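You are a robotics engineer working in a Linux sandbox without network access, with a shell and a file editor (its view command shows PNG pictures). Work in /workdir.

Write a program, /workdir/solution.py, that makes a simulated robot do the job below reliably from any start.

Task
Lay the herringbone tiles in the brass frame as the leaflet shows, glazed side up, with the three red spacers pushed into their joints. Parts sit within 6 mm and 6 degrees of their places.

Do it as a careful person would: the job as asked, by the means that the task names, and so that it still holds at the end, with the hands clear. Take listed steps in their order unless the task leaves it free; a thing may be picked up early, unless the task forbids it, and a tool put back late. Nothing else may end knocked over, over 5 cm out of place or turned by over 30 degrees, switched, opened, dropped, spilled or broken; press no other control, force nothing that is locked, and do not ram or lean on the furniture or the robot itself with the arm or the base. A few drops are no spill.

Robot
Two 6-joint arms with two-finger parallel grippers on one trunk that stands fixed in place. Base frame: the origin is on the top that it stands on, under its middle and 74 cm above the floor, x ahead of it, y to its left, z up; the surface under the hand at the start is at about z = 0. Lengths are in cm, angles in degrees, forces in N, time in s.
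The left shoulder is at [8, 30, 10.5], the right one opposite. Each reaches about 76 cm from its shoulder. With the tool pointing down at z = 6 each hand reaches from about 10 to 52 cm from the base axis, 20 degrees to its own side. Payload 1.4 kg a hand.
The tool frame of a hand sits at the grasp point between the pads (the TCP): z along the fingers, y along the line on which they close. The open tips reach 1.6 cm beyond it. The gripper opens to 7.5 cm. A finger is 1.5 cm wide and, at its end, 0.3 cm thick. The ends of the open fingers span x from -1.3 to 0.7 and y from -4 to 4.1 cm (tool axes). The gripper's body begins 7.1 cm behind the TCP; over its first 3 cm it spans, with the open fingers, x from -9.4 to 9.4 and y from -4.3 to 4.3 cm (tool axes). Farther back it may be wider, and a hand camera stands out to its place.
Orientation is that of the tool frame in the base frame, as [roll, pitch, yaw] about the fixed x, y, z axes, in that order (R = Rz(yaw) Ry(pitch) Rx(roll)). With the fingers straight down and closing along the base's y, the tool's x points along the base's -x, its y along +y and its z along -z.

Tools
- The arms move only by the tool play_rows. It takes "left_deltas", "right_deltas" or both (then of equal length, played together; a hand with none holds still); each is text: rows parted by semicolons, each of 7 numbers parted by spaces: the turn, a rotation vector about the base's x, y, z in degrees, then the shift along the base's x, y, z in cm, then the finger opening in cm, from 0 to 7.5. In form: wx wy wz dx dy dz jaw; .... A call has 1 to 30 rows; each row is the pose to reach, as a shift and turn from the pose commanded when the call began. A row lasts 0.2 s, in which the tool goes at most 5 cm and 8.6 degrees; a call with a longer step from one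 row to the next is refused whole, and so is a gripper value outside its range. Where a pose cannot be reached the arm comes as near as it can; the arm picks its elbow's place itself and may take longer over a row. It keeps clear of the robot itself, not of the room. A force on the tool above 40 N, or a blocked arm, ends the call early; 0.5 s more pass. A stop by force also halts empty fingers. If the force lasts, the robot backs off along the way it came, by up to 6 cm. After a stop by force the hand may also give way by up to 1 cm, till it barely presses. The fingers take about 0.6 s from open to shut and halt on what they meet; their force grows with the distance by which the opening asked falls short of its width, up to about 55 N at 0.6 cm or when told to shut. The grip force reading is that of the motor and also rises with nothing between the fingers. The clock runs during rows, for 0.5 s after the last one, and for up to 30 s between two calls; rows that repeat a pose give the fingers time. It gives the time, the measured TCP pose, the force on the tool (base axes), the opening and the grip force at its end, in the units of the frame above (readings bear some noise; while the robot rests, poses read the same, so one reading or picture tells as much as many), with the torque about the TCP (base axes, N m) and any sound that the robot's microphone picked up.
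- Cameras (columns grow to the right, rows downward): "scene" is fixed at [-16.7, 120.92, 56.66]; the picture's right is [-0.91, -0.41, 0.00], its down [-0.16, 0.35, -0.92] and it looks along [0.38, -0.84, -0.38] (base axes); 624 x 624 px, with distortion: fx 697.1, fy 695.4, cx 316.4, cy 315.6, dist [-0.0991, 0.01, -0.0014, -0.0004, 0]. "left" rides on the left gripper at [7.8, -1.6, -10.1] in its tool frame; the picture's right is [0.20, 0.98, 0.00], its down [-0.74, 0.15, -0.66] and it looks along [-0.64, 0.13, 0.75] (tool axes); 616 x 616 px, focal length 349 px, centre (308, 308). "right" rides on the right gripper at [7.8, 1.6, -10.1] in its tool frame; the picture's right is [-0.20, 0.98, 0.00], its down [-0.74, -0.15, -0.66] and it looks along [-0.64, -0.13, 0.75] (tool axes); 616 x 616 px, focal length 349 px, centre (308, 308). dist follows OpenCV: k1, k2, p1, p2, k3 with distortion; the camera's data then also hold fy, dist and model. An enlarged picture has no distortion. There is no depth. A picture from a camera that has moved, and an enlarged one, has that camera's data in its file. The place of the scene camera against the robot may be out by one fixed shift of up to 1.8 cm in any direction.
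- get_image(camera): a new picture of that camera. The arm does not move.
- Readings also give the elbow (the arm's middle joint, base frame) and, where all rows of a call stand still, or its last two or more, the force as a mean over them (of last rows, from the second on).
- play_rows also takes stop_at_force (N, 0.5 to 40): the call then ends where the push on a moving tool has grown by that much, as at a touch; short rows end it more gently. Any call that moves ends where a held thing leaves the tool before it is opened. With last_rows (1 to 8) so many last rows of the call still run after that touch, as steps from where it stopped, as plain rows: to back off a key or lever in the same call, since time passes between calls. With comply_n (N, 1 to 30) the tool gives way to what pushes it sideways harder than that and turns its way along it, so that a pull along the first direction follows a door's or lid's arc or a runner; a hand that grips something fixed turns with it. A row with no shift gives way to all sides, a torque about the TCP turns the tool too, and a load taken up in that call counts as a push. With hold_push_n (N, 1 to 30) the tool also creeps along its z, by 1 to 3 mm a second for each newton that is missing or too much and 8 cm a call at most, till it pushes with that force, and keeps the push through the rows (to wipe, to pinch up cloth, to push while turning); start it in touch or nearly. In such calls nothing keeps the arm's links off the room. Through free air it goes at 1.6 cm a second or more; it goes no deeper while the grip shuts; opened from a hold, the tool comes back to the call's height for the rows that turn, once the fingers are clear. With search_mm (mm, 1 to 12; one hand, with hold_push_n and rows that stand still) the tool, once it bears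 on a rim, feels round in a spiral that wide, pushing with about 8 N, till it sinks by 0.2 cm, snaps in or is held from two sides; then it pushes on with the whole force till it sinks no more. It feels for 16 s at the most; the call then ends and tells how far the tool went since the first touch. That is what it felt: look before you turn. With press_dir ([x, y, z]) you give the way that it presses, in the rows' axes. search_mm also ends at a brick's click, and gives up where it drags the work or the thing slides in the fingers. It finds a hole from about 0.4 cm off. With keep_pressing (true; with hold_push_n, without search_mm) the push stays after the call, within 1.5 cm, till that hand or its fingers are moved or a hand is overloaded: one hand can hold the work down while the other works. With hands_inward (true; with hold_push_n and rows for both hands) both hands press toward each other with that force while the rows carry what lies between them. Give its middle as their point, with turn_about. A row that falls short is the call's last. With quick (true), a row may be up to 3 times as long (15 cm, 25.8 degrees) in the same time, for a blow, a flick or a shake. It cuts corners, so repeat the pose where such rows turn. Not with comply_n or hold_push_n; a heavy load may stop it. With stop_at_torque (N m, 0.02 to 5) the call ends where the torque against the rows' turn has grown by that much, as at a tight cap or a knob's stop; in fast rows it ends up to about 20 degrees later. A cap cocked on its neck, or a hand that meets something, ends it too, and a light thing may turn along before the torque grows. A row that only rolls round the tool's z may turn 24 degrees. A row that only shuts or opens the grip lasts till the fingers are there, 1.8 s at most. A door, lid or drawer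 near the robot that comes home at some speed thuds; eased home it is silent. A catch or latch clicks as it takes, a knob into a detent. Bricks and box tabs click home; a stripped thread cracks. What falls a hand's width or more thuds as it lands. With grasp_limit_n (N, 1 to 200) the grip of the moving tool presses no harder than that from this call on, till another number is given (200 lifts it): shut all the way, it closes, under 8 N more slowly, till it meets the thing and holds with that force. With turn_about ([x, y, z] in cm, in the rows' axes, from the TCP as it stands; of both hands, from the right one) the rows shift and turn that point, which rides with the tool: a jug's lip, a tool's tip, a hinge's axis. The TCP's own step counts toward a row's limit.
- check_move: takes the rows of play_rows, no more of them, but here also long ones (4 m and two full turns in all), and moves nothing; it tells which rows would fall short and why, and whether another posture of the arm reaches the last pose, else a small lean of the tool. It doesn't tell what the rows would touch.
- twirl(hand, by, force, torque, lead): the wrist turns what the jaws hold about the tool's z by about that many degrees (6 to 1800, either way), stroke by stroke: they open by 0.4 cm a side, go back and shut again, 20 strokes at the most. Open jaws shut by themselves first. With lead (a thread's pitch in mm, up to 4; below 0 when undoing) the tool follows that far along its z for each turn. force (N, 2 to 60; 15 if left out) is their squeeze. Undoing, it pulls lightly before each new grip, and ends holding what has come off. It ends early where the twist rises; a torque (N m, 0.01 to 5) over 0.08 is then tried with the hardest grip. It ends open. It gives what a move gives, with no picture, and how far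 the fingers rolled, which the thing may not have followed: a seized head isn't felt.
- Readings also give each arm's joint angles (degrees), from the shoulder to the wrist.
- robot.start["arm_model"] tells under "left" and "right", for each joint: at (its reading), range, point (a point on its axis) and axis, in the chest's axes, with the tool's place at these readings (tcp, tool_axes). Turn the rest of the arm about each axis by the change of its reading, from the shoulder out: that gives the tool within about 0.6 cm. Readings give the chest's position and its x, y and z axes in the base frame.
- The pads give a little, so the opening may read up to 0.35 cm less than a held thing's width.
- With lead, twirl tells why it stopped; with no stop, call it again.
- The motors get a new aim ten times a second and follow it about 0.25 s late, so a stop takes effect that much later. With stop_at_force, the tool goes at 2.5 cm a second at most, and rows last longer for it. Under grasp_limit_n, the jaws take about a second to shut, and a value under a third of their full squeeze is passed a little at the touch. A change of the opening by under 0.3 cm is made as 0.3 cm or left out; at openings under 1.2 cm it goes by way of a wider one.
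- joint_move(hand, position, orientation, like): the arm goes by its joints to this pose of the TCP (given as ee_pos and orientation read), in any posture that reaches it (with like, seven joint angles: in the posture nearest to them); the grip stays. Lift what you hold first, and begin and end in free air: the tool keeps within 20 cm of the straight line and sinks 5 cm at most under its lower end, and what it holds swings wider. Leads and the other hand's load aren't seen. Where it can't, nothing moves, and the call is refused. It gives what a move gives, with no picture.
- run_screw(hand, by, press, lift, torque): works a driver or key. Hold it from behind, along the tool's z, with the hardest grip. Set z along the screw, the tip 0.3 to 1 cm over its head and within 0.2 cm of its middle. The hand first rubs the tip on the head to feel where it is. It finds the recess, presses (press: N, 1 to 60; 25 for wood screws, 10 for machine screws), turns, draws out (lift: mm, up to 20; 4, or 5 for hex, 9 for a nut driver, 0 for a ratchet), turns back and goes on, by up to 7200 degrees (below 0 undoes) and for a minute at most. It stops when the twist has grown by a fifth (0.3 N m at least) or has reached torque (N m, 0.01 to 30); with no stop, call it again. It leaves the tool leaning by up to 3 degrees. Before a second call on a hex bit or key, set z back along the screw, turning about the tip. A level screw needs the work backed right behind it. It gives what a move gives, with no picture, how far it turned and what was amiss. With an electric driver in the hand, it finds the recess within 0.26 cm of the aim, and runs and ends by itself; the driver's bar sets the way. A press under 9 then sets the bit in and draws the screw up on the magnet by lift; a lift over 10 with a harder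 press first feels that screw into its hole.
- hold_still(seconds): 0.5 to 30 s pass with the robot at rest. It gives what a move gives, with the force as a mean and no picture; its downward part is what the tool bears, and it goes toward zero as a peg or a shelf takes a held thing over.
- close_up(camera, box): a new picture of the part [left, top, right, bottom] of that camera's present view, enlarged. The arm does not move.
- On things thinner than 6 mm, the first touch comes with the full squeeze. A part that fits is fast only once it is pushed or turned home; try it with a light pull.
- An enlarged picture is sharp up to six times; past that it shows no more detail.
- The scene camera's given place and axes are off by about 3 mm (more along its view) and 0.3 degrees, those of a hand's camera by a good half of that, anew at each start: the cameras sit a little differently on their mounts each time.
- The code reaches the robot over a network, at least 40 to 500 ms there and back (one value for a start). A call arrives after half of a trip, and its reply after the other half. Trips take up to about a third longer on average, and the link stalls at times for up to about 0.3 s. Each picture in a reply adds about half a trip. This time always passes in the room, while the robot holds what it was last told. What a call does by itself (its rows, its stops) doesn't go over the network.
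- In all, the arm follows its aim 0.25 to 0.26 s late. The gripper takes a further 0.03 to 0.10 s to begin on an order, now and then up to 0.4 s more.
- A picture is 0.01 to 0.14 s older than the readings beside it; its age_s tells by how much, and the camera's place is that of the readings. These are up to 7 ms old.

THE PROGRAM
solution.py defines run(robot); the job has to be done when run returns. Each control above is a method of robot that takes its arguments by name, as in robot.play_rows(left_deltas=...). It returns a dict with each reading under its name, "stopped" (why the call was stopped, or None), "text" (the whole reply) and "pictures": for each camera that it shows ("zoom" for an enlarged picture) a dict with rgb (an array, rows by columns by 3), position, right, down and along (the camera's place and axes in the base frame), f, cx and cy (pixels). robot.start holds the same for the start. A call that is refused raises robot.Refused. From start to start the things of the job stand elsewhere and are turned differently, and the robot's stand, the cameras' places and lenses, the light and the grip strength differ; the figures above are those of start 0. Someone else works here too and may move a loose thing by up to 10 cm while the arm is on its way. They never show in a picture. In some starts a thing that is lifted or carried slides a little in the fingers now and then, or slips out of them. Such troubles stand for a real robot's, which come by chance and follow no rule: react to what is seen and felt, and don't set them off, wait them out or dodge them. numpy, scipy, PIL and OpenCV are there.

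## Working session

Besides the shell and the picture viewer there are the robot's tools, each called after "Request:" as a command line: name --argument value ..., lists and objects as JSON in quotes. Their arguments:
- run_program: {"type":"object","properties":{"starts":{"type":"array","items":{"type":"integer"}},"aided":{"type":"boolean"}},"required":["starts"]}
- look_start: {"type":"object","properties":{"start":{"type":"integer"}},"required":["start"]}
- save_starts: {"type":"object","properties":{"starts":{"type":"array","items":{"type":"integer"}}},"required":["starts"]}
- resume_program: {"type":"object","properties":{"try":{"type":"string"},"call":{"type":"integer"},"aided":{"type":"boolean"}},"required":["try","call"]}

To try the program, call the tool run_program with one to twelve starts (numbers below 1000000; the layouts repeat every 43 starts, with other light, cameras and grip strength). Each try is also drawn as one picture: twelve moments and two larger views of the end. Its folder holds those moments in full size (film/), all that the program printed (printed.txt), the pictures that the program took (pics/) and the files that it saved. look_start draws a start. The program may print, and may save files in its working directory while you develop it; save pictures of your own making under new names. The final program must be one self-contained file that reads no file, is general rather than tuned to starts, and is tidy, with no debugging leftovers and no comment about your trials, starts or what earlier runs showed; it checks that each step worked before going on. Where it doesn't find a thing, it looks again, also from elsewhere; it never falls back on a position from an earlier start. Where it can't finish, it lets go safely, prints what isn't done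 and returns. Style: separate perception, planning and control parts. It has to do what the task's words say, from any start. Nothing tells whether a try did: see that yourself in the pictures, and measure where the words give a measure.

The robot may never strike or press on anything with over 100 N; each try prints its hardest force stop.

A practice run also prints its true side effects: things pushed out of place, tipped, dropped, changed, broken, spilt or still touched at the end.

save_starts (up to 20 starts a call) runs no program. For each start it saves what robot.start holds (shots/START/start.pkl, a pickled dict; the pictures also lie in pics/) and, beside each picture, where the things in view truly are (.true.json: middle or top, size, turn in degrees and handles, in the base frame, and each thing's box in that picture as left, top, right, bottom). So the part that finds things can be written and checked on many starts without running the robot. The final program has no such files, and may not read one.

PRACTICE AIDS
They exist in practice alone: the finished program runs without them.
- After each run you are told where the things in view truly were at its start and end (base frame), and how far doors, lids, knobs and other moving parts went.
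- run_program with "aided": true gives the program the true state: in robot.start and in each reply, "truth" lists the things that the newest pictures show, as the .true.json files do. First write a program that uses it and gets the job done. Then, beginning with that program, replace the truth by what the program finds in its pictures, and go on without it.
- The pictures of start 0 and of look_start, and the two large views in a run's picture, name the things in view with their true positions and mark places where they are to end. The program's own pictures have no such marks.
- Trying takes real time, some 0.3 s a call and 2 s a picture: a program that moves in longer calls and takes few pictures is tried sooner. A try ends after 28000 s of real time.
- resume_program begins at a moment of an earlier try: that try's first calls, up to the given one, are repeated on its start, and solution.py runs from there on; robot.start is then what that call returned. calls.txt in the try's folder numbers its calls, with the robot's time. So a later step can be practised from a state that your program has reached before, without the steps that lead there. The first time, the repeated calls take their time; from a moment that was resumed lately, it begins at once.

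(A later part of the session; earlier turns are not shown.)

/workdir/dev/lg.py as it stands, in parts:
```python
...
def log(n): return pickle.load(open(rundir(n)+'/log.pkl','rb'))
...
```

```bash
cd /workdir; sed -n 1,50p runs/013_start4/notes.txt | cut -c1-220; cat dev/show.py dev/ov.py dev/rp.py dev/truth.py dev/lg.py
```

```text
[52 p26] SETBACK the spacer doesn't show where it was
[54 p27] plan square teal tile [30.29 42.3   1.09] 0 left 0.0 6.4 0.03 True [37.01 27.91  3.08] 0.0
[58 p27] pick: down [-0.07 -0.08 -0.15] [-0.1   0.24  0.15] [-0.1 -0.5  0.5] None
[60 p27] pick: shut [0.03 0.05 0.1 ] [ 0.13  0.02 -0.15] 4.7
[64 p28] held True [0.09 0.05 0.74] [-0.61 -0.31 -0.16] residual [ 0.06  0.06  0.07 -0.07 -0.03  0.08] 1
[66 p29] held True [0.09 0.05 0.74] [-0.23 -0.16 -0.17] residual [-0.02  0.07  0.01 -0.04  0.02  0.01] 1
[66 p29] lay: align 3.85 [-0.13  0.01 -0.09] [0.18 0.13 0.03] [-0.09 -0.12 -0.06]
[70 p30] held True [0.08 0.05 0.74] [-0.19 -0.26 -0.1 ] residual [ 0.02  0.06  0.03 -0.05 -0.02  0.04] 1
[70 p30] lay: align 3.85 [-0.01  0.04  0.03] [ 0.15 -0.03  0.07] [ 0.09 -0.1   0.23]
[72 p31] held True [0.09 0.05 0.73] [-0.04 -0.23 -0.2 ] residual [-0.02  0.06  0.   -0.02  0.01  0.  ] 1
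[72 p31] lay: align 2.65 [-0.05  0.03 -0.27] [0.37 0.31 0.01] [-0.01 -0.1  -0.  ]
[74 p32] held True [0.09 0.05 0.74] [-0.41 -0.27 -0.11] residual [-0.02  0.06  0.01 -0.05 -0.01  0.06] 1
[74 p32] lay: align 2.65 [-0.03  0.03  0.04] [-0.46  0.07  0.23] [-0.02 -0.07 -0.02]
[78 p33] PLACED square teal tile [ 0.24 -0.28 -0.12  1.18  6.39  0.51]
[78 p33] nudge square teal tile [ 0.24 -0.28 -0.12  1.18  6.39  0.51] 0.2443836133081361
[82 p35] SETBACK the square teal tile doesn't show under the fingers
[83 p35] nudge square teal tile [-0.05 -0.27  0.04 -0.01 -0.12 -0.5 ] 0.0
[90 p37] slide: down [ 0.01 -0.06 -0.01] [-0.02 -0.14 -0.06] [-0.1  -0.   -0.92] [ 3.1 -0.4  7.3]
[90 p37] slide [ 0.05  0.26 -0.    0.    0.    0.11] [-0.1  -0.   -0.92] [ 3.1 -0.4  7.3] [36.9  27.72  2.42]
[92 p38] slide [ 0.09  0.25 -0.    0.    0.    0.02] [-0.04  0.22 -0.93] [ 1.2 -0.7  6.7] [36.86 27.73  2.42]
[94 p39] slide [ 0.09  0.25 -0.    0.    0.    0.01] [ 0.06  0.41 -0.92] [-0.2 -2.4  6.1] [36.85 27.73  2.42]
[96 p40] slide [ 0.09  0.24 -0.    0.    0.   -0.11] [ 0.14  0.59 -0.95] [-1.4 -1.7  5.2] [36.86 27.74  2.42]
[98 p41] slide [ 0.07  0.23 -0.    0.    0.   -0.19] [ 0.23  0.78 -0.95] [-1.5 -2.3  6.1] [36.87 27.75  2.42]
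[103 p43] nudge square teal tile [ 0.25 -0.25 -0.13  0.36  4.21  0.37] 0.004993171868313262
[111 p45] slide: down [-0.2  -0.07 -0.26] [-0.01  0.65 -0.02] [-0.16 -0.17 -1.1 ] [1.6 0.4 8. ]
[111 p45] slide [-0.2   0.23  0.   -0.   -0.   -0.56] [-0.16 -0.17 -1.1 ] [1.6 0.4 8. ] [37.14 27.75  2.38]
[113 p46] slide [-0.25  0.17  0.   -0.   -0.   -0.38] [-0.32 -0.04 -1.1 ] [ 3.2 -0.3  6.7] [37.19 27.81  2.31]
[115 p47] slide [-0.25  0.18  0.   -0.   -0.   -0.38] [-0.54  0.09 -1.13] [ 3.1 -0.1  7.3] [37.19 27.8   2.29]
[117 p48] slide [-0.18  0.18 -0.    0.   -0.   -0.62] [-0.76  0.22 -1.13] [ 1.7 -1.2  6.4] [37.12 27.81  2.39]
[119 p49] slide [-0.22  0.15 -0.    0.   -0.   -0.83] [-0.87  0.33 -1.1 ] [ 2.9 -1.3  6.2] [37.15 27.83  2.39]
[124 p51] nudge square teal tile [ 0.15 -0.22 -0.    2.13  5.04  0.85] 0.08289891128698262
[131 p53] slide: down [-0.03 -0.05 -0.28] [-0.06  0.1   0.11] [-0.08 -0.06 -1.2 ] [ 3.6 -0.4  7.6]
[131 p53] slide [-0.18  0.21  0.   -0.   -0.   -0.98] [-0.08 -0.06 -1.2 ] [ 3.6 -0.4  7.6] [37.11 27.77  2.38]
[133 p54] slide [-0.24  0.14  0.   -0.   -0.   -1.8 ] [-0.23  0.09 -1.22] [ 2.2 -0.7  6.2] [37.18 27.84  2.28]
[135 p55] slide [-0.23  0.13  0.   -0.   -0.   -1.62] [-0.5   0.15 -1.21] [ 3.  -0.8  7. ] [37.17 27.86  2.29]
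[137 p56] slide [-0.25  0.16  0.   -0.   -0.   -1.32] [-0.69  0.28 -1.21] [ 2.9 -0.6  6.6] [37.18 27.82  2.32]
[139 p57] slide [ 0.07  0.16 -0.    0.    0.   -0.48] [-0.92  0.38 -1.23] [ 1.6 -1.5  7.2] [36.87 27.83  2.43]
[144 p59] fetch square teal tile [37.03 27.75  2.51] [35.12 38.58  2.51] -4.136143686766596
[151 p61] slide: down [-0.02  0.01 -0.33] [ 0.15  0.22 -0.08] [-0.09 -0.16 -1.3 ] [ 3.9 -0.2  8.5]
[151 p61] slide [-1.98 10.76  0.   -0.    0.   -0.34] [-0.09 -0.16 -1.3 ] [ 3.9 -0.2  8.5] [37.1  27.82  2.32]
[155 p63] SETBACK the square teal tile doesn't show where it was
[155 p63] nudge square teal tile [-0.17  0.33  0.04 -0.03 -0.12 -0.06] 0.0
[162 p65] slide: down [-0.17  0.01  0.02] [ 0.04  0.22 -0.01] [-0.12 -0.09 -0.86] [2.9 0.5 6.2]
[162 p65] slide [ 0.18 -0.28 -0.    0.    0.    0.04] [-0.12 -0.09 -0.86] [2.9 0.5 6.2] [36.75 28.26  2.43]
[164 p66] slide [ 0.2  -0.28 -0.    0.    0.    0.16] [ 0.08 -0.29 -0.83] [-0.8  0.3  4.6] [36.74 28.26  2.43]
[166 p67] slide [ 0.19 -0.27 -0.    0.    0.    0.15] [ 0.29 -0.51 -0.85] [-0.8  1.2  4.4] [36.75 28.25  2.43]
[168 p68] slide [ 0.2  -0.27 -0.    0.    0.   -0.03] [ 0.46 -0.73 -0.85] [-2.1  2.6  5.1] [36.74 28.25  2.43]
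[170 p69] slide [ 0.14 -0.22 -0.    0.    0.    0.12] [ 0.58 -0.9  -0.83] [-2.6  2.   4.6] [36.8  28.2   2.43]
[177 p72] plan square white tile [39.54 -1.78  1.1 ] 0 left 8.0 6.4 0.34 True [36.97 17.79  3.08] 0.3
[181 p72] pick: down [-0.02  0.03 -0.14] [ 0.18  0.05 -0.12] [ 1.2 -1.8  1.2] None
"""show.py run start picture-numbers... [crop=x0,y0,x1,y1] [cols=3] [size=..]: montage of a run's pictures (numbers as in the notes)"""
import sys,cv2,glob
from lg import *
a=[x for x in sys.argv[1:] if '=' not in x]; o=dict(x.split('=') for x in sys.argv[1:] if '=' in x)
d=rundir((int(a[0]),int(a[1])))
F=[f for f in sorted(glob.glob(d+'/pics/*.png'),key=lambda f:int(f.split('/')[-1].split('_')[0])) if not f.split('/')[-1].startswith('000')]
N=[n for x in a[2:] for n in (range(int(x.split(':')[0]),int(x.split(':')[1])+1) if ':' in x else [int(x)])]
ims=[]
for n in N:
    f=F[n-1 if n>0 else n]; im=cv2.imread(f)[:,:,::-1]
    if 'crop' in o and 'zoom' not in f: x0,y0,x1,y1=map(int,o['crop'].split(',')); im=im[y0:y1,x0:x1]
    s=int(o.get('size',400)); ims.append(cv2.resize(im,(s,s),interpolation=cv2.INTER_AREA if s<len(im) else cv2.INTER_CUBIC))
mont(ims,int(o.get('cols',min(3,len(ims)))),labels=N)
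"""ov.py run start picture-numbers [crop=] [size=] [cols=]: exact replay, overlays of the map after each picture"""
from rp import *
import ds,sol
a=[x for x in sys.argv[1:] if '=' not in x]; o=dict(x.split('=') for x in sys.argv[1:] if '=' in x)
N=[n for x in a[2:] for n in (range(int(x.split(':')[0]),int(x.split(':')[1])+1) if ':' in x else [int(x)])]
old=World.digest; ims=[]; lab=[]
npic=lambda: sum(l[0] in ("get_image","close_up") for l in sol._LOG)
of=sol.fit_edges
def fe(*a):
    f=of(*a)
    if npic() in N and 'v' in o and (not isinstance(a[1],Pose) or True): print(npic(),f.step[:6],[(str(b)[:8],s.visible,round(float(s.share),2),s.sides) for b,s in zip(a[2],f.support)])
    return f
sol.fit_edges=fe
def dg(self,p,held=None):
    v,seen=old(self,p,held); n=npic()
    if n in N and self.surveyed:
        im=ds.overlay(v,self.belief.bodies+self.spacers,2)
        if held is not None and isinstance(held,Tile): ds.draw(im,v.camera,held,v.tool@held.pose,(0,255,0),2)
        x0,y0,x1,y1=map(int,o.get('crop','0,0,616,616').split(',')); ims.append(im[2*y0:2*y1,2*x0:2*x1]); lab.append(n)
        if n>=max(N): raise End()
    return v,seen
World.digest=dg
job,r=replay((int(a[0]),int(a[1])))
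mont(ims,int(o.get('cols',min(2,len(ims)))),int(o.get('size',600)),labels=lab)
"""Offline replay of a logged run: the program gets the logged replies in order."""
import pickle, glob, cv2, sys
import sol
from sol import *
from lg import rundir, mont
class End(BaseException): pass
class Replay:
    class Refused(Exception): pass
    def __init__(self, run, stop=None):
        self.dir = d = rundir(run); self.start, self.log = pickle.load(open(d + '/log.pkl', 'rb'))
        self.files = [f for f in sorted(glob.glob(d + '/pics/*.png'), key=lambda f: int(f.split('/')[-1].split('_')[0])) if not f.split('/')[-1].startswith('000')]
        self.k, self.n, self.stop = 0, 0, stop
        self.index = {}; n = 0
        for k, l in enumerate(self.log):
            for cam in l[2].get('pictures', {}) if l[0] in ('get_image', 'close_up') else []:
                self.index[k] = n; n += 1
    def rgb(self, k):
        return cv2.imread(self.files[self.index[k]])[:, :, ::-1].copy()
    def __getattr__(self, name):
        def call(**kw):
            if self.k >= len(self.log) or self.k == self.stop: raise End('end')
            n, okw, r = self.log[self.k]
            if n != name: raise End('mismatch at %d: %s vs %s' % (self.k, n, name))
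            r = dict(r)
            if self.k in self.index:
                r['pictures'] = {c: dict(p, rgb=self.rgb(self.k)) for c, p in r['pictures'].items()}
            self.k += 1; sol._LOG.append((n, okw, None))
            if 'refused' in r: raise Replay.Refused(r['refused'])
            return r
        return call
def replay(run, stop=None, verbose=False):
    sol._LOG.clear(); sol._NOTES.clear(); sol.VERBOSE = verbose
    r = Replay(run, stop); job = Job(r)
    try: job.run()
    except End as e: print('replay:', e, 'at call', r.k)
    except Setback as e: print('setback', e, 'at call', r.k)
    return job, r
def picture_at(job, r, k):
    """The picture of logged call k with the readings before it."""
    side = r.log[k][1]['camera']; data = dict(next(iter(r.log[k][2]['pictures'].values())), rgb=r.rgb(k))
    last = next(l[2] for l in r.log[k::-1] if 'left_ee_pos' in l[2])
    ang = {s: joint_angles(s, Pose(last[s + '_ee_pos'], Rotation.from_euler('xyz', last[s + '_orientation'], degrees=True).as_matrix())) for s in SIGN}
    return Picture(data, job.rig.arms[side].optics, ang, last[side + '_finger_gap'])
import json,glob
def things(s):
    out={}
    for f in sorted(glob.glob(f'/workdir/shots/{s}/pics/*.true.json')):
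        for t in json.load(open(f))['things']:
            out[(t['name'],tuple(t['centre']))]=t
    return list(out.values())
if __name__=='__main__':
    import pickle
    names=set()
    for s in list(range(46))+[86]:
        T=things(s)
        for t in T: names.add((t['name'],tuple(t['size'])))
        lf=[t for t in T if t['name']=='leaflet']
        d=pickle.load(open(f'/workdir/shots/{s}/start.pkl','rb'))
        print(s,len(T),'leaf',[(t['centre'][:2],t['yaw']) for t in lf],'sp',[(*t['centre'],t['tilt']) for t in T if 'spacer' in t['name']], 'odd',[(t['name'],t['centre'],t['tilt']) for t in T if 'tile' in t['name'] and 'spacer' not in t['name'] and (t['tilt']>0 or t['centre'][2]>0.65)])
    print(names)
import pickle,numpy as np,cv2,sys,glob
sys.path.insert(0,'/workdir/dev')
from kin import *
np.set_printoptions(precision=2,suppress=True,linewidth=200)
def log(n): return pickle.load(open(rundir(n)+'/log.pkl','rb'))
def mont(ims,cols=3,size=None,out='/workdir/dev/m.png',labels=None):
    ims=[np.ascontiguousarray(i) for i in ims]
    if size: ims=[cv2.resize(i,(size,size),interpolation=cv2.INTER_AREA) for i in ims]
    if labels:
        for i,l in zip(ims,labels): cv2.putText(i,str(l),(5,22),0,.7,(255,0,255),2)
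    while len(ims)%cols: ims.append(np.zeros_like(ims[0]))
    cv2.imwrite(out,np.vstack([np.hstack(ims[i:i+cols]) for i in range(0,len(ims),cols)])[:,:,::-1])
def rundir(n): return n if isinstance(n,str) else f'/workdir/runs/{n[0]:03d}_start{n[1]}' if isinstance(n,tuple) else glob.glob(f'/workdir/runs/{n:03d}_*')[0]
def pics(n):
    P=[l for l in log(n) if l['kind']=='pic']
    F=[f for f in sorted(glob.glob(rundir(n)+'/pics/*.png'),key=lambda f:int(f.split('/')[-1].split('_')[0])) if not f.split('/')[-1].startswith('000')]
    for l,f in zip(P,F):
        if 'rgb' not in l['pic']: l['pic']['rgb']=cv2.imread(f)[:,:,::-1].copy()
    return P
```

View /workdir/runs/013_start4/film.png

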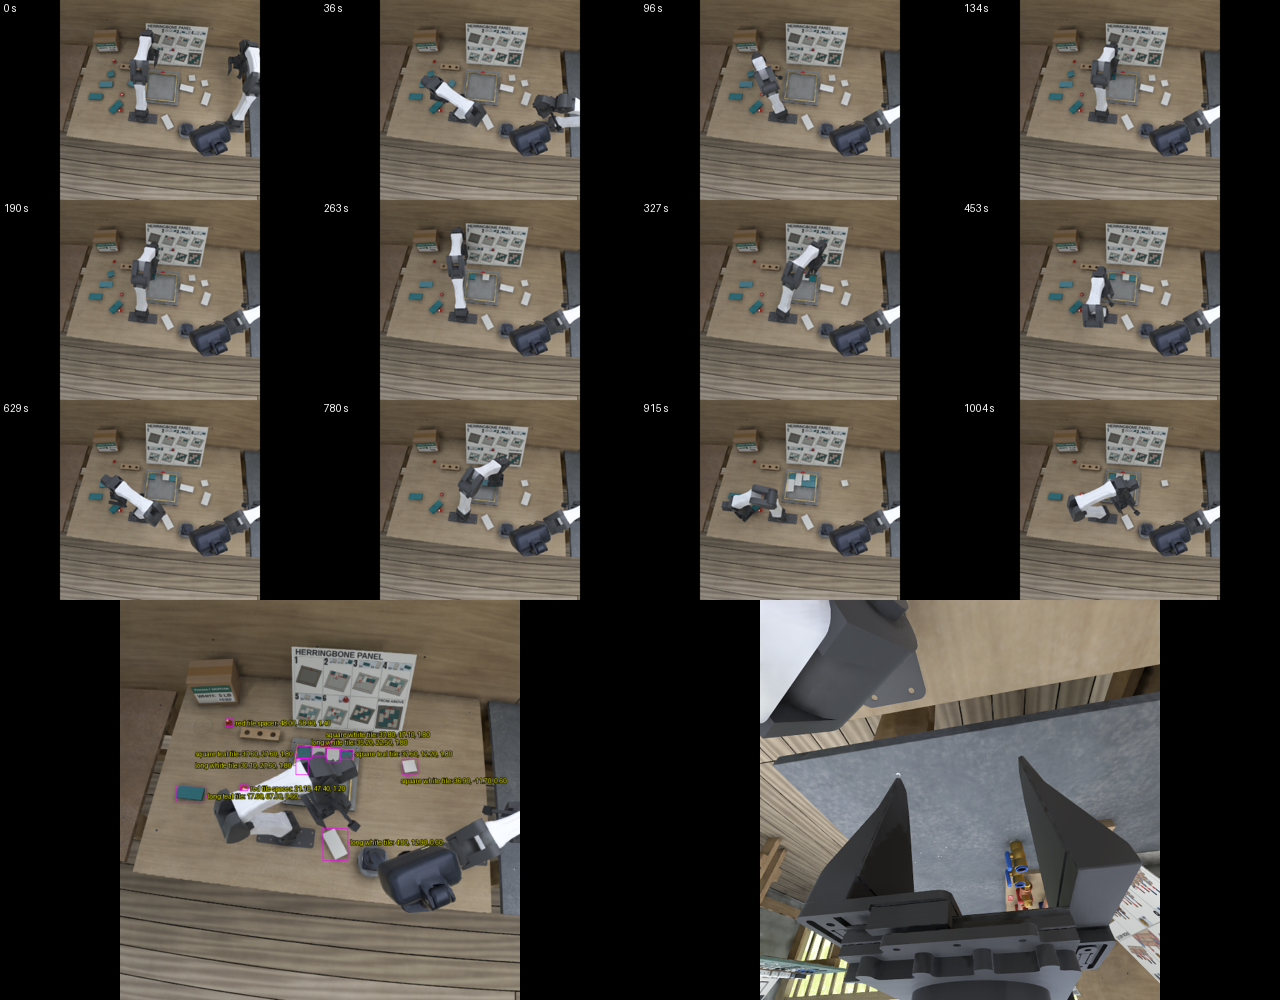

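```bash
cd /workdir/dev; cmp ../solution.py ../runs/013_start4/solution.py && time python ov.py 13 4 32 33 34 35 36 38 crop=160,130,460,430 cols=3 size=440 v=1 | cut -c1-250
```

```text
32 [ 0.  0. -0.  0.  0. -0.] [('square t', 60, 0.97, array([12, 10, 24, 12]))]
32 [-0.02  0.06  0.01 -0.06 -0.01  0.06] [('<sol.Fra', 45, 1.0, array([20, 25,  0,  0]))]
33 [-0.03  0.01  0.04 -0.1   0.    0.03] [('<sol.Fra', 76, 0.83, array([40, 23,  0,  0])), ('square t', 60, 0.75, array([12,  9, 13, 11]))]
34 [ 0.03 -0.02  0.17 -0.14 -0.18  0.16] [('<sol.Fra', 78, 0.77, array([42, 18,  0,  0])), ('square t', 60, 0.68, array([12, 12, 11,  6]))]
35 [ 0.08 -0.01 -0.04 -0.02  0.01 -0.05] [('<sol.Fra', 64, 0.89, array([30, 27,  0,  0])), ('square t', 47, 0.57, array([3, 9, 7, 8]))]
35 [ 0.04 -0.02  0.01 -0.04  0.   -0.01] [('<sol.Fra', 67, 0.87, array([30, 28,  0,  0]))]
35 [ 0.04 -0.03  0.01 -0.02 -0.01 -0.02] [('<sol.Fra', 64, 0.91, array([30, 28,  0,  0])), ('square t', 38, 0.84, array([ 5, 10, 10,  7]))]
36 [-0.03 -0.04  0.01 -0.04 -0.03 -0.13] [('<sol.Fra', 80, 0.78, array([44, 18,  0,  0])), ('square t', 60, 0.78, array([12, 12, 11, 12]))]
38 [-0.03 -0.06 -0.02 -0.01  0.06 -0.19] [('<sol.Fra', 63, 0.92, array([29, 29,  0,  0])), ('square t', 47, 0.83, array([ 5,  7, 17, 10]))]
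replay:  at call 92
real	0m26.280s
user	0m34.022s
sys	0m0.572s
```

View /workdir/dev/m.png

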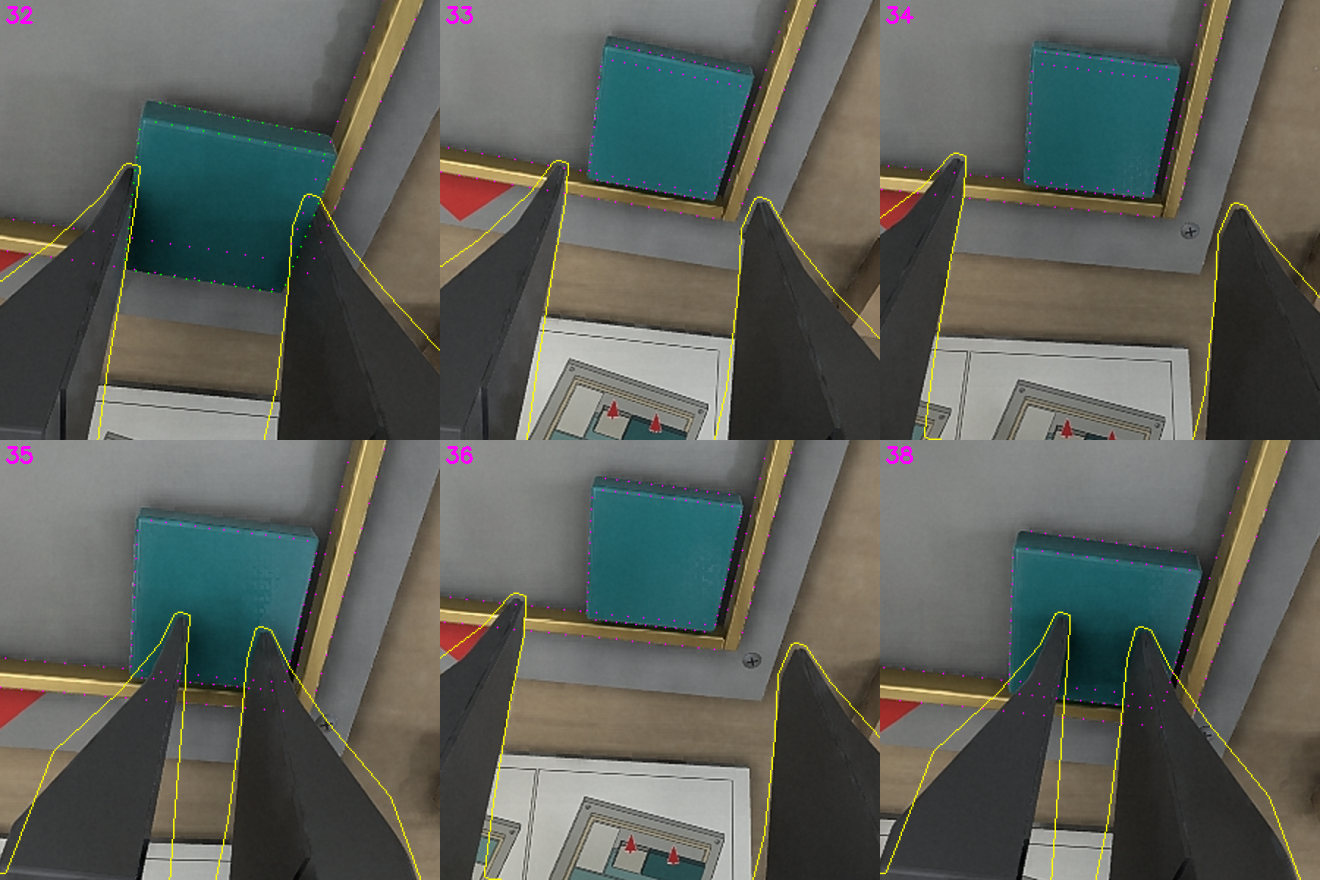

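```bash
cd /workdir; grep -E "PLACED|staged|CRASH" runs/013_start8/notes.txt | cut -c1-150; grep -E "SETBACK" runs/013_start8/notes.txt | cut -d' ' -f3- | sort | uniq -c; grep -cE "nudge" runs/013_start8/notes.txt;  grep -cE "search" runs/013_start8/notes.txt; echo; grep -E "PLACED|staged|CRASH" runs/013_start4/notes.txt | cut -c1-150; tail -32 runs/013_start4/notes.txt | cut -c1-200
```

```text
[68 p26] PLACED square teal tile [ 0.03  0.08  0.05  0.07 -0.07  0.52]
[104 p35] PLACED square white tile [ 0.07  0.06  0.05  0.06 -0.09 -0.11]
[121 p38] staged square teal tile [16.23  3.88  0.44] 13.93
[140 p41] staged long teal tile [ 31.81 -28.16   1.07] 0.13
[179 p51] PLACED square teal tile [ 0.    0.35 -0.15 -6.68 -2.29 -1.34]
[359 p127] PLACED long white tile [ 0.03 -0.04  0.06  0.07 -0.12  0.47]
[409 p138] PLACED long teal tile [ 0.03  0.15  0.05 -0.14 -0.06 -0.62]
[496 p160] PLACED long teal tile [ 0.17 -0.07  0.48 -0.33 -7.85  0.22]
[689 p216] PLACED long white tile [ 0.1  -0.14  0.04  0.03 -0.23 -0.42]
[737 p227] PLACED long teal tile [-0.16  0.02  0.03 -0.26 -0.03 -0.45]
[1011 p294] PLACED square white tile [ 0.06 -0.2   0.04  0.04 -0.29  0.43]
[1063 p308] PLACED spacer [ -0.4   -0.54   0.56   7.64 -24.61   3.17]
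[1150 p339] staged spacer [12.3   1.84  1.24] 37.92
[1193 p349] PLACED spacer [ 0.07 -0.15 -0.   -0.17 -1.41 -0.82]
[1236 p365] staged spacer [11.94  3.43  0.81] 31.92
[1260 p371] staged spacer [11.49 -4.64  0.9 ] 31.19
[1282 p377] staged spacer [11.84  3.89  0.9 ] 31.73
[1304 p383] staged spacer [11.63 -4.6   0.93] 31.19
[1325 p389] staged spacer [12.13 -3.95  0.89] 31.46
[1416 p416] PLACED spacer [-0.1  -0.1  -0.04  0.22 -0.65  1.49]
[1462 p428] PLACED spacer [-0.19 -0.01 -0.05 -0.26 -1.16 -0.36]
      1 SETBACK no clear way for the left arm
      1 SETBACK the fingers didn't close on the long teal tile
      1 SETBACK the fingers met something on their way down to the square white tile
      1 SETBACK the long teal tile doesn't show under the fingers
      2 SETBACK the long teal tile doesn't show where it was
      1 SETBACK the long white tile can't be laid as it is held
      3 SETBACK the long white tile doesn't show under the fingers
      1 SETBACK the long white tile doesn't show where it was
      1 SETBACK the right arm stopped on its way (stopped in row 20 (right hand): the held thing left the tool; the commanded pose is now the measured one)
      3 SETBACK the spacer doesn't show between the fingers
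      2 SETBACK the spacer doesn't show where it was
      8 SETBACK the square teal tile doesn't show under the fingers
      1 SETBACK the square teal tile doesn't show where it was
      8 SETBACK the square white tile can't be laid as it is held
13
1

[78 p33] PLACED square teal tile [ 0.24 -0.28 -0.12  1.18  6.39  0.51]
[203 p78] PLACED square white tile [ 0.11 -0.05  0.04 -0.02 -0.11 -0.48]
[254 p90] PLACED square teal tile [ 0.16 -0.32 -0.55 -4.41  4.77 -1.78]
[570 p214] PLACED long white tile [ 0.13 -0.09  0.05 -0.04 -0.13 -0.88]
[605 p223] PLACED long teal tile [-0.06 -0.29  0.05 -0.13  0.04 -2.98]
[695 p252] PLACED long white tile [ 0.15 -0.03  0.04 -0.06 -0.12  0.01]
[774 p269] PLACED long teal tile [-0.06 -0.27 -0.58  1.25  3.58 -1.1 ]
[803 p278] CRASH Traceback (most recent call last):
[800 p278] SETBACK the fingers met something on their way down to the long white tile
[802 p278] SETBACK no clear way for the left arm
[802 p278] SETBACK no clear way for the left arm
[802 p278] SETBACK no clear way for the left arm
[802 p278] SETBACK no clear way for the left arm
[802 p278] SETBACK no clear way for the left arm
[802 p278] SETBACK no clear way for the left arm
[802 p278] SETBACK no clear way for the left arm
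[802 p278] SETBACK no clear way for the left arm
[802 p278] SETBACK no clear way for the left arm
[802 p278] SETBACK no clear way for the left arm
[802 p278] SETBACK no clear way for the left arm
[803 p278] CRASH Traceback (most recent call last):
  File "solution.py", line 2671, in run
    try: globals().get("experiment", _run)(_Logged(robot))
         ~~~~~~~~~~~~~~~~~~~~~~~~~~~~~~~~~^^^^^^^^^^^^^^^^
  File "solution.py", line 2641, in run
    Job(robot).run()
    ~~~~~~~~~~~~~~^^
  File "solution.py", line 2473, in run
    self.rig.park(arm)
    ~~~~~~~~~~~~~^^^^^
  File "solution.py", line 2127, in park
    self.move(arm, arm.calibration.true_pose(joint_angles(arm.side, polar_pose(arm.side, *self.PARK))))
    ~~~~~~~~~^^^^^^^^^^^^^^^^^^^^^^^^^^^^^^^^^^^^^^^^^^^^^^^^^^^^^^^^^^^^^^^^^^^^^^^^^^^^^^^^^^^^^^^^^^
  File "solution.py", line 2123, in move
    arm.follow(way, jaw, 0.75 if arm.held else 1.0)
    ~~~~~~~~~~^^^^^^^^^^^^^^^^^^^^^^^^^^^^^^^^^^^^^
  File "solution.py", line 2047, in follow
    raise Setback(f"the {self.side} arm stopped on its way ({stopped})")
<run_path>.Setback: the left arm stopped on its way (None)
```

```bash
cd /workdir; n=$(grep -n "insert: above" runs/013_start8/notes.txt | head -1 | cut -d: -f1); tail -n +$((n-8)) runs/013_start8/notes.txt | grep -v search | cut -c1-190 | head -120
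```

```text
[1007 p293] held True [ 0.11 -0.03  0.81] [  1.52  -0.9  -89.68] residual [ 0.05 -0.04  0.02 -0.16 -0.23 -0.12] 5
[1007 p293] lay: align 2.65 [-0.07 -0.   -0.02] [-0.   -0.17  0.12] [-0.    0.03  0.11]
[1011 p294] PLACED square white tile [ 0.06 -0.2   0.04  0.04 -0.29  0.43]
[1019 p298] plan spacer [39.42 12.06  0.61] 31 left 15 3.4 1.09 True [39.58  0.43  2.32] 1.1
[1023 p298] pick: down [-0.05  0.06 -0.37] [0.25 0.34 0.05] [0.5 0.5 0.6] None
[1025 p298] pick: shut [-0.14  0.07 -0.02] [0.16 0.54 0.14] 1.5
[1030 p300] held True [0.42 0.05 2.16] [-12.54   9.85 -98.88] residual [ 0.04  0.09  0.02 -0.27 -0.3  -0.03] 7
[1034 p302] held True [0.42 0.05 2.16] [-12.55   9.73 -99.08] residual [-0.07 -0.05  0.01  0.06 -0.61 -0.12] 9
[1034 p302] insert: above [0.17 0.14 0.1 ] [-0.33  0.37 -0.14]
[1040 p304] held True [0.42 0.05 2.16] [-12.54   9.75 -98.97] residual [-0.04  0.01 -0.01  0.1  -0.57 -0.02] 9
[1040 p304] insert: above [-0.02 -0.07  0.08] [-0.01 -0.1   0.16]
[1045 p304] insert: down 0.65 [ 0.05 -0.08 -0.79] [-0.19  0.02  0.12] [-1.1  0.6 -0.1] [-0.13 -0.26 -0.02] None
[1046 p304] insert: down 0.3 [-0.16  0.04 -0.77] [0.32 0.37 0.04] [ 3.7 -3.2  2.2] [-0.27 -0.23 -0.49] None
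[1047 p304] insert: down 0.0 [-0.11  0.11 -0.7 ] [ 0.23  0.49 -0.08] [ 2.2 -1.8  6. ] [-0.36 -0.13 -1.19] None
[1048 p304] insert: down -0.3 [-0.18  0.01 -0.68] [ 0.34  0.57 -0.15] [ 0.2 -0.2  5.3] [-0.34 -0.06 -1.56] None
[1049 p304] insert: press [-0.21 -0.01 -0.65] [ 0.34  0.57 -0.15] [ 2.4 -2.5  7.7] [-0.37 -0.08 -2.03] None
[1050 p304] insert: press [-0.17  0.02 -0.64] [ 0.66  0.94 -0.07] [ 2.  -0.9 10. ] [-0.33 -0.05 -2.52] None
[1051 p304] insert: press [-0.14  0.06 -0.62] [0.97 1.31 0.01] [ 0.6 -0.2 10.8] [-0.29 -0.02 -3.01] None
[1052 p304] insert: press [-0.18  0.05 -0.57] [0.98 1.31 0.01] [ 0.6 -1.4 13. ] [-0.33 -0.03 -3.46] None
[1053 p304] insert: press [-0.16  0.08 -0.55] [1.29 1.67 0.1 ] [-0.4  0.  15.2] [-0.31 -0.   -3.94] None
[1054 p304] insert: press [-0.14  0.12 -0.54] [1.4  1.76 0.12] [-0.4 -0.3 16.7] [-0.28  0.04 -4.43] None
[1055 p304] insert: press [-0.21  0.1  -0.5 ] [1.51 1.95 0.15] [-1.5  1.2 18.4] [-0.35  0.01 -4.89] None
[1057 p306] held True [0.43 0.05 2.16] [-12.66   9.72 -99.37] residual [ 0.04  0.02  0.33 -0.15 -0.42 -0.04] 6
[1063 p308] PLACED spacer [ -0.4   -0.54   0.56   7.64 -24.61   3.17]
[1067 p310] plan spacer [40.02  0.11  2.85] 25 right 15 3.4 0.58 True [39.58  0.42  2.32] 0.6
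[1071 p310] pick: down [-0.03  0.01 -0.29] [0.03 0.47 0.16] [ 1.3 -0.3  0.5] None
[1074 p310] pick: shut [-0.01 -0.07 -0.07] [-0.11  0.   -0.3 ] 1.5
[1079 p312] held True [ 0.38 -0.04  2.12] [ -0.09 117.04  12.33] residual [ 0.1  -0.11 -0.06 -0.24 -0.01 -0.29] 10
[1079 p312] SETBACK the spacer doesn't show between the fingers
[1082 p314] held True [ 0.37 -0.04  2.  ] [ -6.   122.59   9.  ] residual [ 0.1  -0.12 -0.06 -0.31 -0.   -0.27] 10
[1085 p316] held True [ 0.39 -0.04  2.15] [-43.23 106.92 -15.74] residual [-0.06  0.01  0.08  0.35  0.29 -0.04] 4
[1100 p323] SETBACK the spacer doesn't show where it was
[1103 p325] plan spacer [ 36.01 -30.91   0.47] 30 right 15 3.4 0.61 True [39.58  0.42  2.32] 0.6
[1107 p325] pick: down [ 0.01 -0.12 -0.16] [0.08 0.19 0.06] [-0.2 -0.4  0.9] None
[1110 p325] pick: shut [-0.06 -0.02  0.05] [ 0.    0.07 -0.17] 1.43
[1115 p327] held True [-0.43 -0.4   2.97] [-47.79 -60.52 155.25] residual [ 0.08 -0.03  0.03 -0.24 -0.25 -0.41] 9
[1115 p327] SETBACK the spacer doesn't show between the fingers
[1118 p329] held True [-0.44 -0.41  2.99] [ 46.09 -26.49 -22.03] residual [ 0.03 -0.08 -0.05 -0.21 -0.17 -0.37] 9
[1121 p331] held True [-0.45 -0.41  3.  ] [ 45.88 -26.82 -21.47] residual [ 0.08 -0.05  0.09  0.   -0.16 -0.25] 4
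[1131 p335] plan spacer [13.2  -4.2   1.53] 108 right 78 3.4 2.65 False [12.    2.    1.08] 9.9
[1135 p335] pick: down [-0.14 -0.08 -0.13] [-0.25  0.36 -0.02] [-0.4  0.3  0.6] None
[1137 p335] pick: shut [-0.04 -0.05  0.  ] [-0.26 -0.31 -0.2 ] 1.43
[1143 p337] held True [ 1.12 -0.03  1.78] [ 69.01  31.49 123.19] residual [-0.15 -0.07 -0.27 -0.01  0.04  0.05] 3
[1150 p339] staged spacer [12.3   1.84  1.24] 37.92
[1154 p341] plan spacer [12.24  1.97  1.07] 44 left 15 3.4 1.29 True [39.57  0.42  2.32] 1.3
[1157 p341] pick: down [ 0.07 -0.09 -0.05] [-0.13 -0.16 -0.09] [-0.1 -0.2  1.4] None
[1160 p341] pick: shut [0.08 0.06 0.01] [0.28 0.03 0.3 ] 1.5
[1165 p343] held True [0.31 0.04 2.16] [ 25.19  -0.27 176.61] residual [ 0.03  0.01 -0.12  0.    0.2   0.11] 8
[1169 p345] held True [0.31 0.04 2.17] [ 25.18  -0.18 176.17] residual [-0.01 -0.05  0.    0.04  0.06  0.02] 10
[1169 p345] insert: above [-0.05 -0.08 -0.11] [-0.1   0.08 -0.14]
[1174 p345] insert: down 0.65 [ 0.06 -0.08 -0.84] [ 0.31 -0.11  0.12] [-1.8  0.9 -0.9] [ 0.   -0.    0.04] None
[1175 p345] insert: down 0.3 [-0.09 -0.02 -0.74] [ 0.29  0.37 -0.24] [0.6 0.4 0.8] [-0.08 -0.03 -0.4 ] None
[1176 p345] insert: down 0.0 [ 0.07 -0.03 -0.03] [ 0.   -0.01 -0.21] [-0.1 -1.   1.5] [-0.01 -0.05 -0.43] None
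[1177 p345] insert: down -0.3 [0.11 0.02 0.01] [ 0.   -0.01 -0.01] [-5.4  3.2  1.5] [ 0.1  -0.03 -0.72] None
[1178 p345] insert: press [ 0.03 -0.05  0.01] [ 0.    0.08 -0.04] [ 1.7 -1.1  5.8] [ 0.02 -0.1  -1.22] None
[1179 p345] insert: press [-0.02 -0.13  0.08] [ 0.39  0.37 -0.14] [-2.2  1.6  7.7] [-0.03 -0.19 -1.65] None
[1180 p345] insert: press [ 0.06 -0.    0.07] [0.58 0.66 0.06] [-1.   1.2  7.9] [ 0.06 -0.06 -2.17] None
[1181 p345] insert: press [ 0.04 -0.    0.09] [ 0.58  0.66 -0.04] [ 0.2 -0.2 10.8] [ 0.04 -0.06 -2.65] None
[1182 p345] insert: press [ 0.03 -0.01  0.11] [ 0.86  1.04 -0.17] [ 0.2  0.7 11.4] [ 0.03 -0.07 -3.13] None
[1183 p345] insert: press [0.04 0.   0.16] [ 0.86  1.04 -0.17] [ 0.1 -0.4 13.8] [ 0.04 -0.06 -3.58] None
[1184 p345] insert: press [0.04 0.01 0.18] [ 1.06  1.23 -0.13] [ 0.4  0.  15.5] [ 0.04 -0.05 -4.06] None
[1185 p345] insert: press [0.02 0.   0.21] [ 1.15  1.33 -0.27] [-1.1  0.7 17.1] [ 0.03 -0.06 -4.53] None
[1187 p347] held True [0.32 0.04 2.16] [ 26.3   -0.3  176.24] residual [ 0.12  0.06  0.29 -0.04  0.02  0.13] 6
[1193 p349] PLACED spacer [ 0.07 -0.15 -0.   -0.17 -1.41 -0.82]
[1193 p349] fetch long white tile [34.37  3.5   3.22] [32.46 14.33  3.22] -4.530974458573398
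[1197 p351] SETBACK the long white tile doesn't show under the fingers
[1198 p351] fetch long white tile [34.37  3.43  3.1 ] [32.46 14.27  3.1 ] -4.525749152561723
[1202 p353] SETBACK the long white tile doesn't show under the fingers
[1203 p353] fetch long white tile [34.37  3.41  3.06] [32.46 14.24  3.06] -4.50788420526942
[1212 p357] SETBACK the long white tile doesn't show where it was
[1218 p361] plan spacer [56.32 22.81  0.6 ] 3 left 30 3.4 1.03 False [12.    4.    0.85] 6.0
[1221 p361] pick: down [-0.01 -0.01 -0.28] [ 0.17  0.45 -0.13] [-4.2  0.4 -0.1] None
[1224 p361] pick: shut [-0.08 -0.03 -0.03] [-0.21 -0.08 -0.17] 1.43
[1229 p363] held True [0.9  0.04 2.22] [ -36.82   13.96 -133.84] residual [-0.08  0.11 -0.07  0.16 -0.08 -0.02] 9
[1236 p365] staged spacer [11.94  3.43  0.81] 31.92
[1241 p367] plan spacer [11.99  3.31  1.14] 31 right 42 3.4 1.66 False [12.  -4.   0.9] 6.9
[1244 p367] pick: down [ 0.07 -0.01  0.01] [ 0.16 -0.17  0.03] [-0.2  0.4  0.5] None
[1247 p367] pick: shut [ 0.   -0.07  0.07] [-0.34  0.26 -0.16] 1.47
[1253 p369] held True [ 0.58 -0.13  2.69] [53.77 72.46 66.94] residual [-0.19 -0.07 -0.22 -0.18 -0.24  0.11] 5
[1260 p371] staged spacer [11.49 -4.64  0.9 ] 31.19
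[1265 p373] plan spacer [11.7  -4.55  1.07] 32 left 56 3.4 2.16 False [12.    4.    1.01] 8.2
[1269 p373] pick: down [ 0.01 -0.05 -0.03] [-0.29 -0.12 -0.25] [0.5 0.4 0.3] None
[1270 p373] pick: shut [ 0.02 -0.05  0.04] [-0.21 -0.02 -0.3 ] 1.45
[1275 p375] held True [1.12 0.04 1.86] [ -62.2    27.99 -119.63] residual [-0.07 -0.03 -0.    0.11 -0.12 -0.17] 3
[1282 p377] staged spacer [11.84  3.89  0.9 ] 31.73
[1287 p379] plan spacer [11.7   3.84  1.12] 31 right 42 3.4 2.42 False [12.  -4.   0.9] 7.6
[1290 p379] pick: down [ 0.04 -0.02 -0.12] [0.08 0.06 0.2 ] [ 0.7  2.2 -0.1] None
[1292 p379] pick: shut [-0.03  0.04  0.08] [ 0.04  0.14 -0.1 ] 1.45
[1297 p381] held True [ 0.73 -0.12  2.67] [46.3  75.93 58.24] residual [-0.21 -0.02 -0.25 -0.25 -0.26  0.2 ] 5
[1304 p383] staged spacer [11.63 -4.6   0.93] 31.19
[1307 p385] plan spacer [11.7  -4.54  1.01] 31 right 56 3.4 2.01 False [12.   -4.    0.91] 8.0
[1311 p385] pick: down [-0.08 -0.07 -0.33] [-0.35  0.38 -0.14] [-0.3  0.6  0.2] None
[1313 p385] pick: shut [ 0.01 -0.06  0.04] [-0.06  0.12 -0.1 ] 1.45
[1318 p387] held True [ 1.12 -0.02  1.91] [ -75.77   12.46 -143.75] residual [-0.15  0.   -0.17 -0.31 -0.4   0.14] 5
[1325 p389] staged spacer [12.13 -3.95  0.89] 31.46
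[1330 p391] plan spacer [12.28 -3.83  0.9 ] 31 left 15 3.4 0.56 True [34.33 -4.72  2.36] 0.6
[1334 p391] pick: down [-0.13  0.16 -0.18] [ 0.17  0.42 -0.08] [-0.2  0.   0.6] None
[1337 p391] pick: shut [ 0.07 -0.1   0.18] [-0.32 -0.15  0.13] 1.5
[1342 p393] held True [-0.02  0.05  2.65] [128.98  -2.17 109.15] residual [-0.19 -0.04 -0.02  0.02 -0.18 -0.21] 12
[1342 p393] SETBACK the spacer doesn't show between the fingers
[1345 p395] held True [-0.01  0.05  2.64] [128.79  -1.39 108.94] residual [-0.18 -0.05 -0.04  0.   -0.18 -0.2 ] 12
[1348 p397] held True [-0.02  0.06  2.65] [128.76  -1.82 109.19] residual [0. 0. 0. 0. 0. 0.] 0
[1354 p398] SETBACK the spacer doesn't show where it was
[1360 p402] plan spacer [26.18 42.76  0.74] 32 left 15 3.4 0.53 True [34.33 -4.72  2.36] 0.6
[1363 p402] pick: down [ 0.03 -0.01  0.03] [-0.02 -0.3   0.19] [0.1 0.1 0.9] None
[1364 p402] pick: shut [ 0.02 -0.04  0.03] [-0.1  -0.23  0.09] 1.47
[1370 p404] held True [0.3  0.09 2.52] [ -18.83   12.63 -108.03] residual [ 0.03  0.02 -0.09  0.3   0.09  0.05] 11
[1374 p406] held True [0.4  0.05 2.17] [ -14.84    9.89 -108.29] residual [-0.08 -0.11 -0.11  0.2   0.08 -0.19] 11
[1374 p406] insert: above [ 0.16 -0.12 -0.28] [ 4.06 -1.23  0.29]
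[1380 p408] held True [0.37 0.06 2.27] [ -15.94   10.75 -107.79] residual [ 0.04  0.03 -0.09  0.23  0.05  0.04] 11
[1380 p408] insert: above [-0.12 -0.02  0.03] [-1.32  0.59  0.29]
[1386 p410] held True [0.4  0.05 2.16] [ -14.67    9.8  -108.12] residual [-0.03 -0.06 -0.07  0.15 -0.01 -0.13] 11
[1386 p410] insert: above [ 0.01  0.02 -0.2 ] [ 1.64 -0.42 -0.11]
[1392 p412] held True [0.4  0.05 2.17] [ -14.7     9.89 -108.14] residual [ 0.07  0.02 -0.1   0.19  0.05  0.07] 11
[1392 p412] insert: above [ 0.01 -0.04  0.09] [-0.25 -0.12 -0.05]
[1397 p412] insert: down 0.65 [-0.24 -0.02 -1.01] [ 0.15  0.26 -0.2 ] [ 5.2 -5.4  0.5] [-0.3  -0.04 -0.22] None
[1398 p412] insert: down 0.3 [ 0.04  0.   -0.07] [-0.06  0.23 -0.07] [ 1.3 -0.7  0.6] [-0.26 -0.03  0.01] None
[1399 p412] insert: down 0.0 [ 0.03 -0.01 -0.13] [-0.15 -0.15  0.35] [-1.1  1.8 -0.8] [-0.24 -0.04 -0.12] None
[1400 p412] insert: down -0.3 [-0.07 -0.07  0.05] [-0.04 -0.08 -0.19] [ 2.  -2.6  2.7] [-0.31 -0.11 -0.37] None
[1401 p412] insert: press [-0.04 -0.04  0.07] [ 0.06 -0.1  -0.19] [ 4.5 -4.7  5.3] [-0.28 -0.08 -0.85] None
```

```bash
cd /workdir/dev; python - <<'E'
from lg import *
st,L=log((13,4))
for t in st['truth'][:4]: print(t)
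print({t['name'] for t in st['truth']})
k=[i for i,l in enumerate(L) if l[0]=='get_image'][33]
print(L[k][2].keys()); print(L[k][2]['truth'][:2]); print(L[k-1][2].keys())
for i in range(794,len(L)):
    n,kw,r=L[i]
    if n=='play_rows':
        rows=kw['left_deltas'].split(';'); print(i,len(rows),rows[-1],r['left_ee_pos'],r['left_orientation'],r['left_joint angles'],r['left_wrist_force'],r['stopped'])
    else: print(i,n)
E
```

```text
{'name': 'long teal tile', 'centre': [11.5, 50.2, 0.6], 'size': [9.9, 4.8, 1.1], 'yaw': 145.0, 'tilt': 0, 'foot_top_z': [0.0, 1.1]}
{'name': 'long teal tile', 'centre': [28.1, 61.1, 0.6], 'size': [9.9, 4.8, 1.1], 'yaw': -82.0, 'tilt': 0, 'foot_top_z': [0.0, 1.1]}
{'name': 'long teal tile', 'centre': [17.6, 66.6, 0.6], 'size': [9.9, 4.8, 1.1], 'yaw': -86.0, 'tilt': 0, 'foot_top_z': [0.0, 1.1]}
{'name': 'square teal tile', 'centre': [30.9, 41.9, 0.6], 'size': [4.8, 4.8, 1.1], 'yaw': 157.0, 'tilt': 0, 'foot_top_z': [0.0, 1.1]}
{'leaflet', 'long teal tile', 'red tile spacer', 'long white tile', 'square teal tile', 'thinset carton', 'square white tile'}
dict_keys(['stopped', 'taken', 'truth', 'pictures'])
[{'name': 'long teal tile', 'centre': [11.5, 50.2, 0.6], 'size': [9.9, 4.8, 1.1], 'yaw': 145.0, 'tilt': 0, 'foot_top_z': [0.0, 1.1]}, {'name': 'long teal tile', 'centre': [28.1, 61.1, 0.6], 'size': [9.9, 4.8, 1.1], 'yaw': -82.0, 'tilt': 0, 'foot_top_z': [0.0, 1.1]}]
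dict_keys(['stopped', 'time_s', 'left_ee_pos', 'left_orientation', 'left_wrist_force', 'left_wrist_torque', 'left_finger_gap', 'left_finger_force', 'left_joint angles', 'left_elbow', 'right_ee_pos', 'right_orientation', 'right_wrist_force', 'right_wrist_torque', 'right_finger_gap', 'right_finger_force', 'right_joint angles', 'right_elbow', "left joints allow a turn about the tool's z of", 'chest position', 'chest axes', 'truth', 'pictures'])
794 10  -5.381 10.993 56.420 -21.590 -6.247 -1.803 7.500 [5.98, 13.05, 6.42] [-178.1, -9.1, -145.9] [66.7, -31.3, 0.0, 143.1, 64.6, 81.5, 101.3] [1.3, -1.5, 1.0] None
795 get_image
796 3  0.251 0.992 -0.322 0.043 0.070 -2.883 6.400 [5.89, 13.09, 5.37] [-178.3, -9.4, -145.8] [66.5, -30.9, 0.0, 145.5, 62.0, 81.1, 101.1] [-0.7, -0.2, 0.8] None
797 2  0.224 0.572 -0.353 0.055 -0.076 -0.735 6.400 [6.04, 12.94, 4.84] [-178.8, -10.0, -146.0] [65.3, -29.4, 0.0, 146.1, 60.4, 80.3, 99.7] [-0.2, -0.4, 0.0] None
798 2  0.155 -0.169 -0.087 -0.032 0.016 0.000 6.400 [6.04, 12.94, 4.84] [-178.8, -10.0, -146.0] [65.4, -29.4, 0.0, 146.1, 60.4, 80.3, 99.7] [-0.2, -1.1, 0.4] None
799 3  0.133 -0.176 -0.050 -0.012 0.010 -1.314 6.400 [6.04, 12.94, 4.83] [-178.8, -10.0, -146.0] [65.4, -29.4, 0.0, 146.1, 60.4, 80.3, 99.7] [-0.3, -0.2, 0.8] None
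800 7  -0.812 -0.283 0.680 0.021 -0.244 3.105 6.400 [6.04, 12.86, 7.7] [-178.4, -9.9, -145.8] [65.7, -30.9, 0.0, 140.2, 67.4, 80.5, 100.3] [-1.2, -0.8, 0.0] None
801 6  0.001 0.000 -0.000 -0.006 -0.061 6.970 6.400 [6.04, 12.81, 14.68] [-178.2, -10.0, -145.9] [65.8, -30.4, 0.0, 124.1, 82.8, 80.5, 100.4] [1.8, 1.0, -0.1] None
802 12  18.398 -9.464 50.500 5.467 26.631 3.399 6.400 [8.03, 13.13, 17.21] [-176.6, -9.3, -143.4] [59.3, -29.6, 0.0, 117.7, 87.5, 81.2, 96.5] [2.0, 0.4, -1.5] None
803 get_image
```

```bash
cd /workdir/runs/013_start4; ls; tail -8 calls.txt | cut -c1-300; cat printed.txt | tail -5 | cut -c1-300; grep -rn "check_move" /workdir/dev/*.py | head; grep -l check_move /workdir/runs/*/calls.txt
```

```text
calls.txt
film
film.png
log.pkl
notes.txt
pics
printed.txt
solution.py
797 992.0 s play_rows
798 992.9 s play_rows
799 993.9 s play_rows
800 994.7 s play_rows
801 996.6 s play_rows
802 998.4 s play_rows
803 1003.5 s play_rows
804 1003.6 s get_image
  File "solution.py", line 2047, in follow
    raise Setback(f"the {self.side} arm stopped on its way ({stopped})")
<run_path>.Setback: the left arm stopped on its way (None)

calls 804 pictures 279 cpu 87
```

```bash
cd /workdir/dev; python show.py 13 8 300 302 311 313 326 328 392 394 403 cols=3 size=400; ls ../runs/013_start8/pics | sed -n 300,306p
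```

```text
1381_zoom.png
1388_right.json
1388_right.png
1389_zoom.json
1389_zoom.png
1393_left.json
1393_left.png
```

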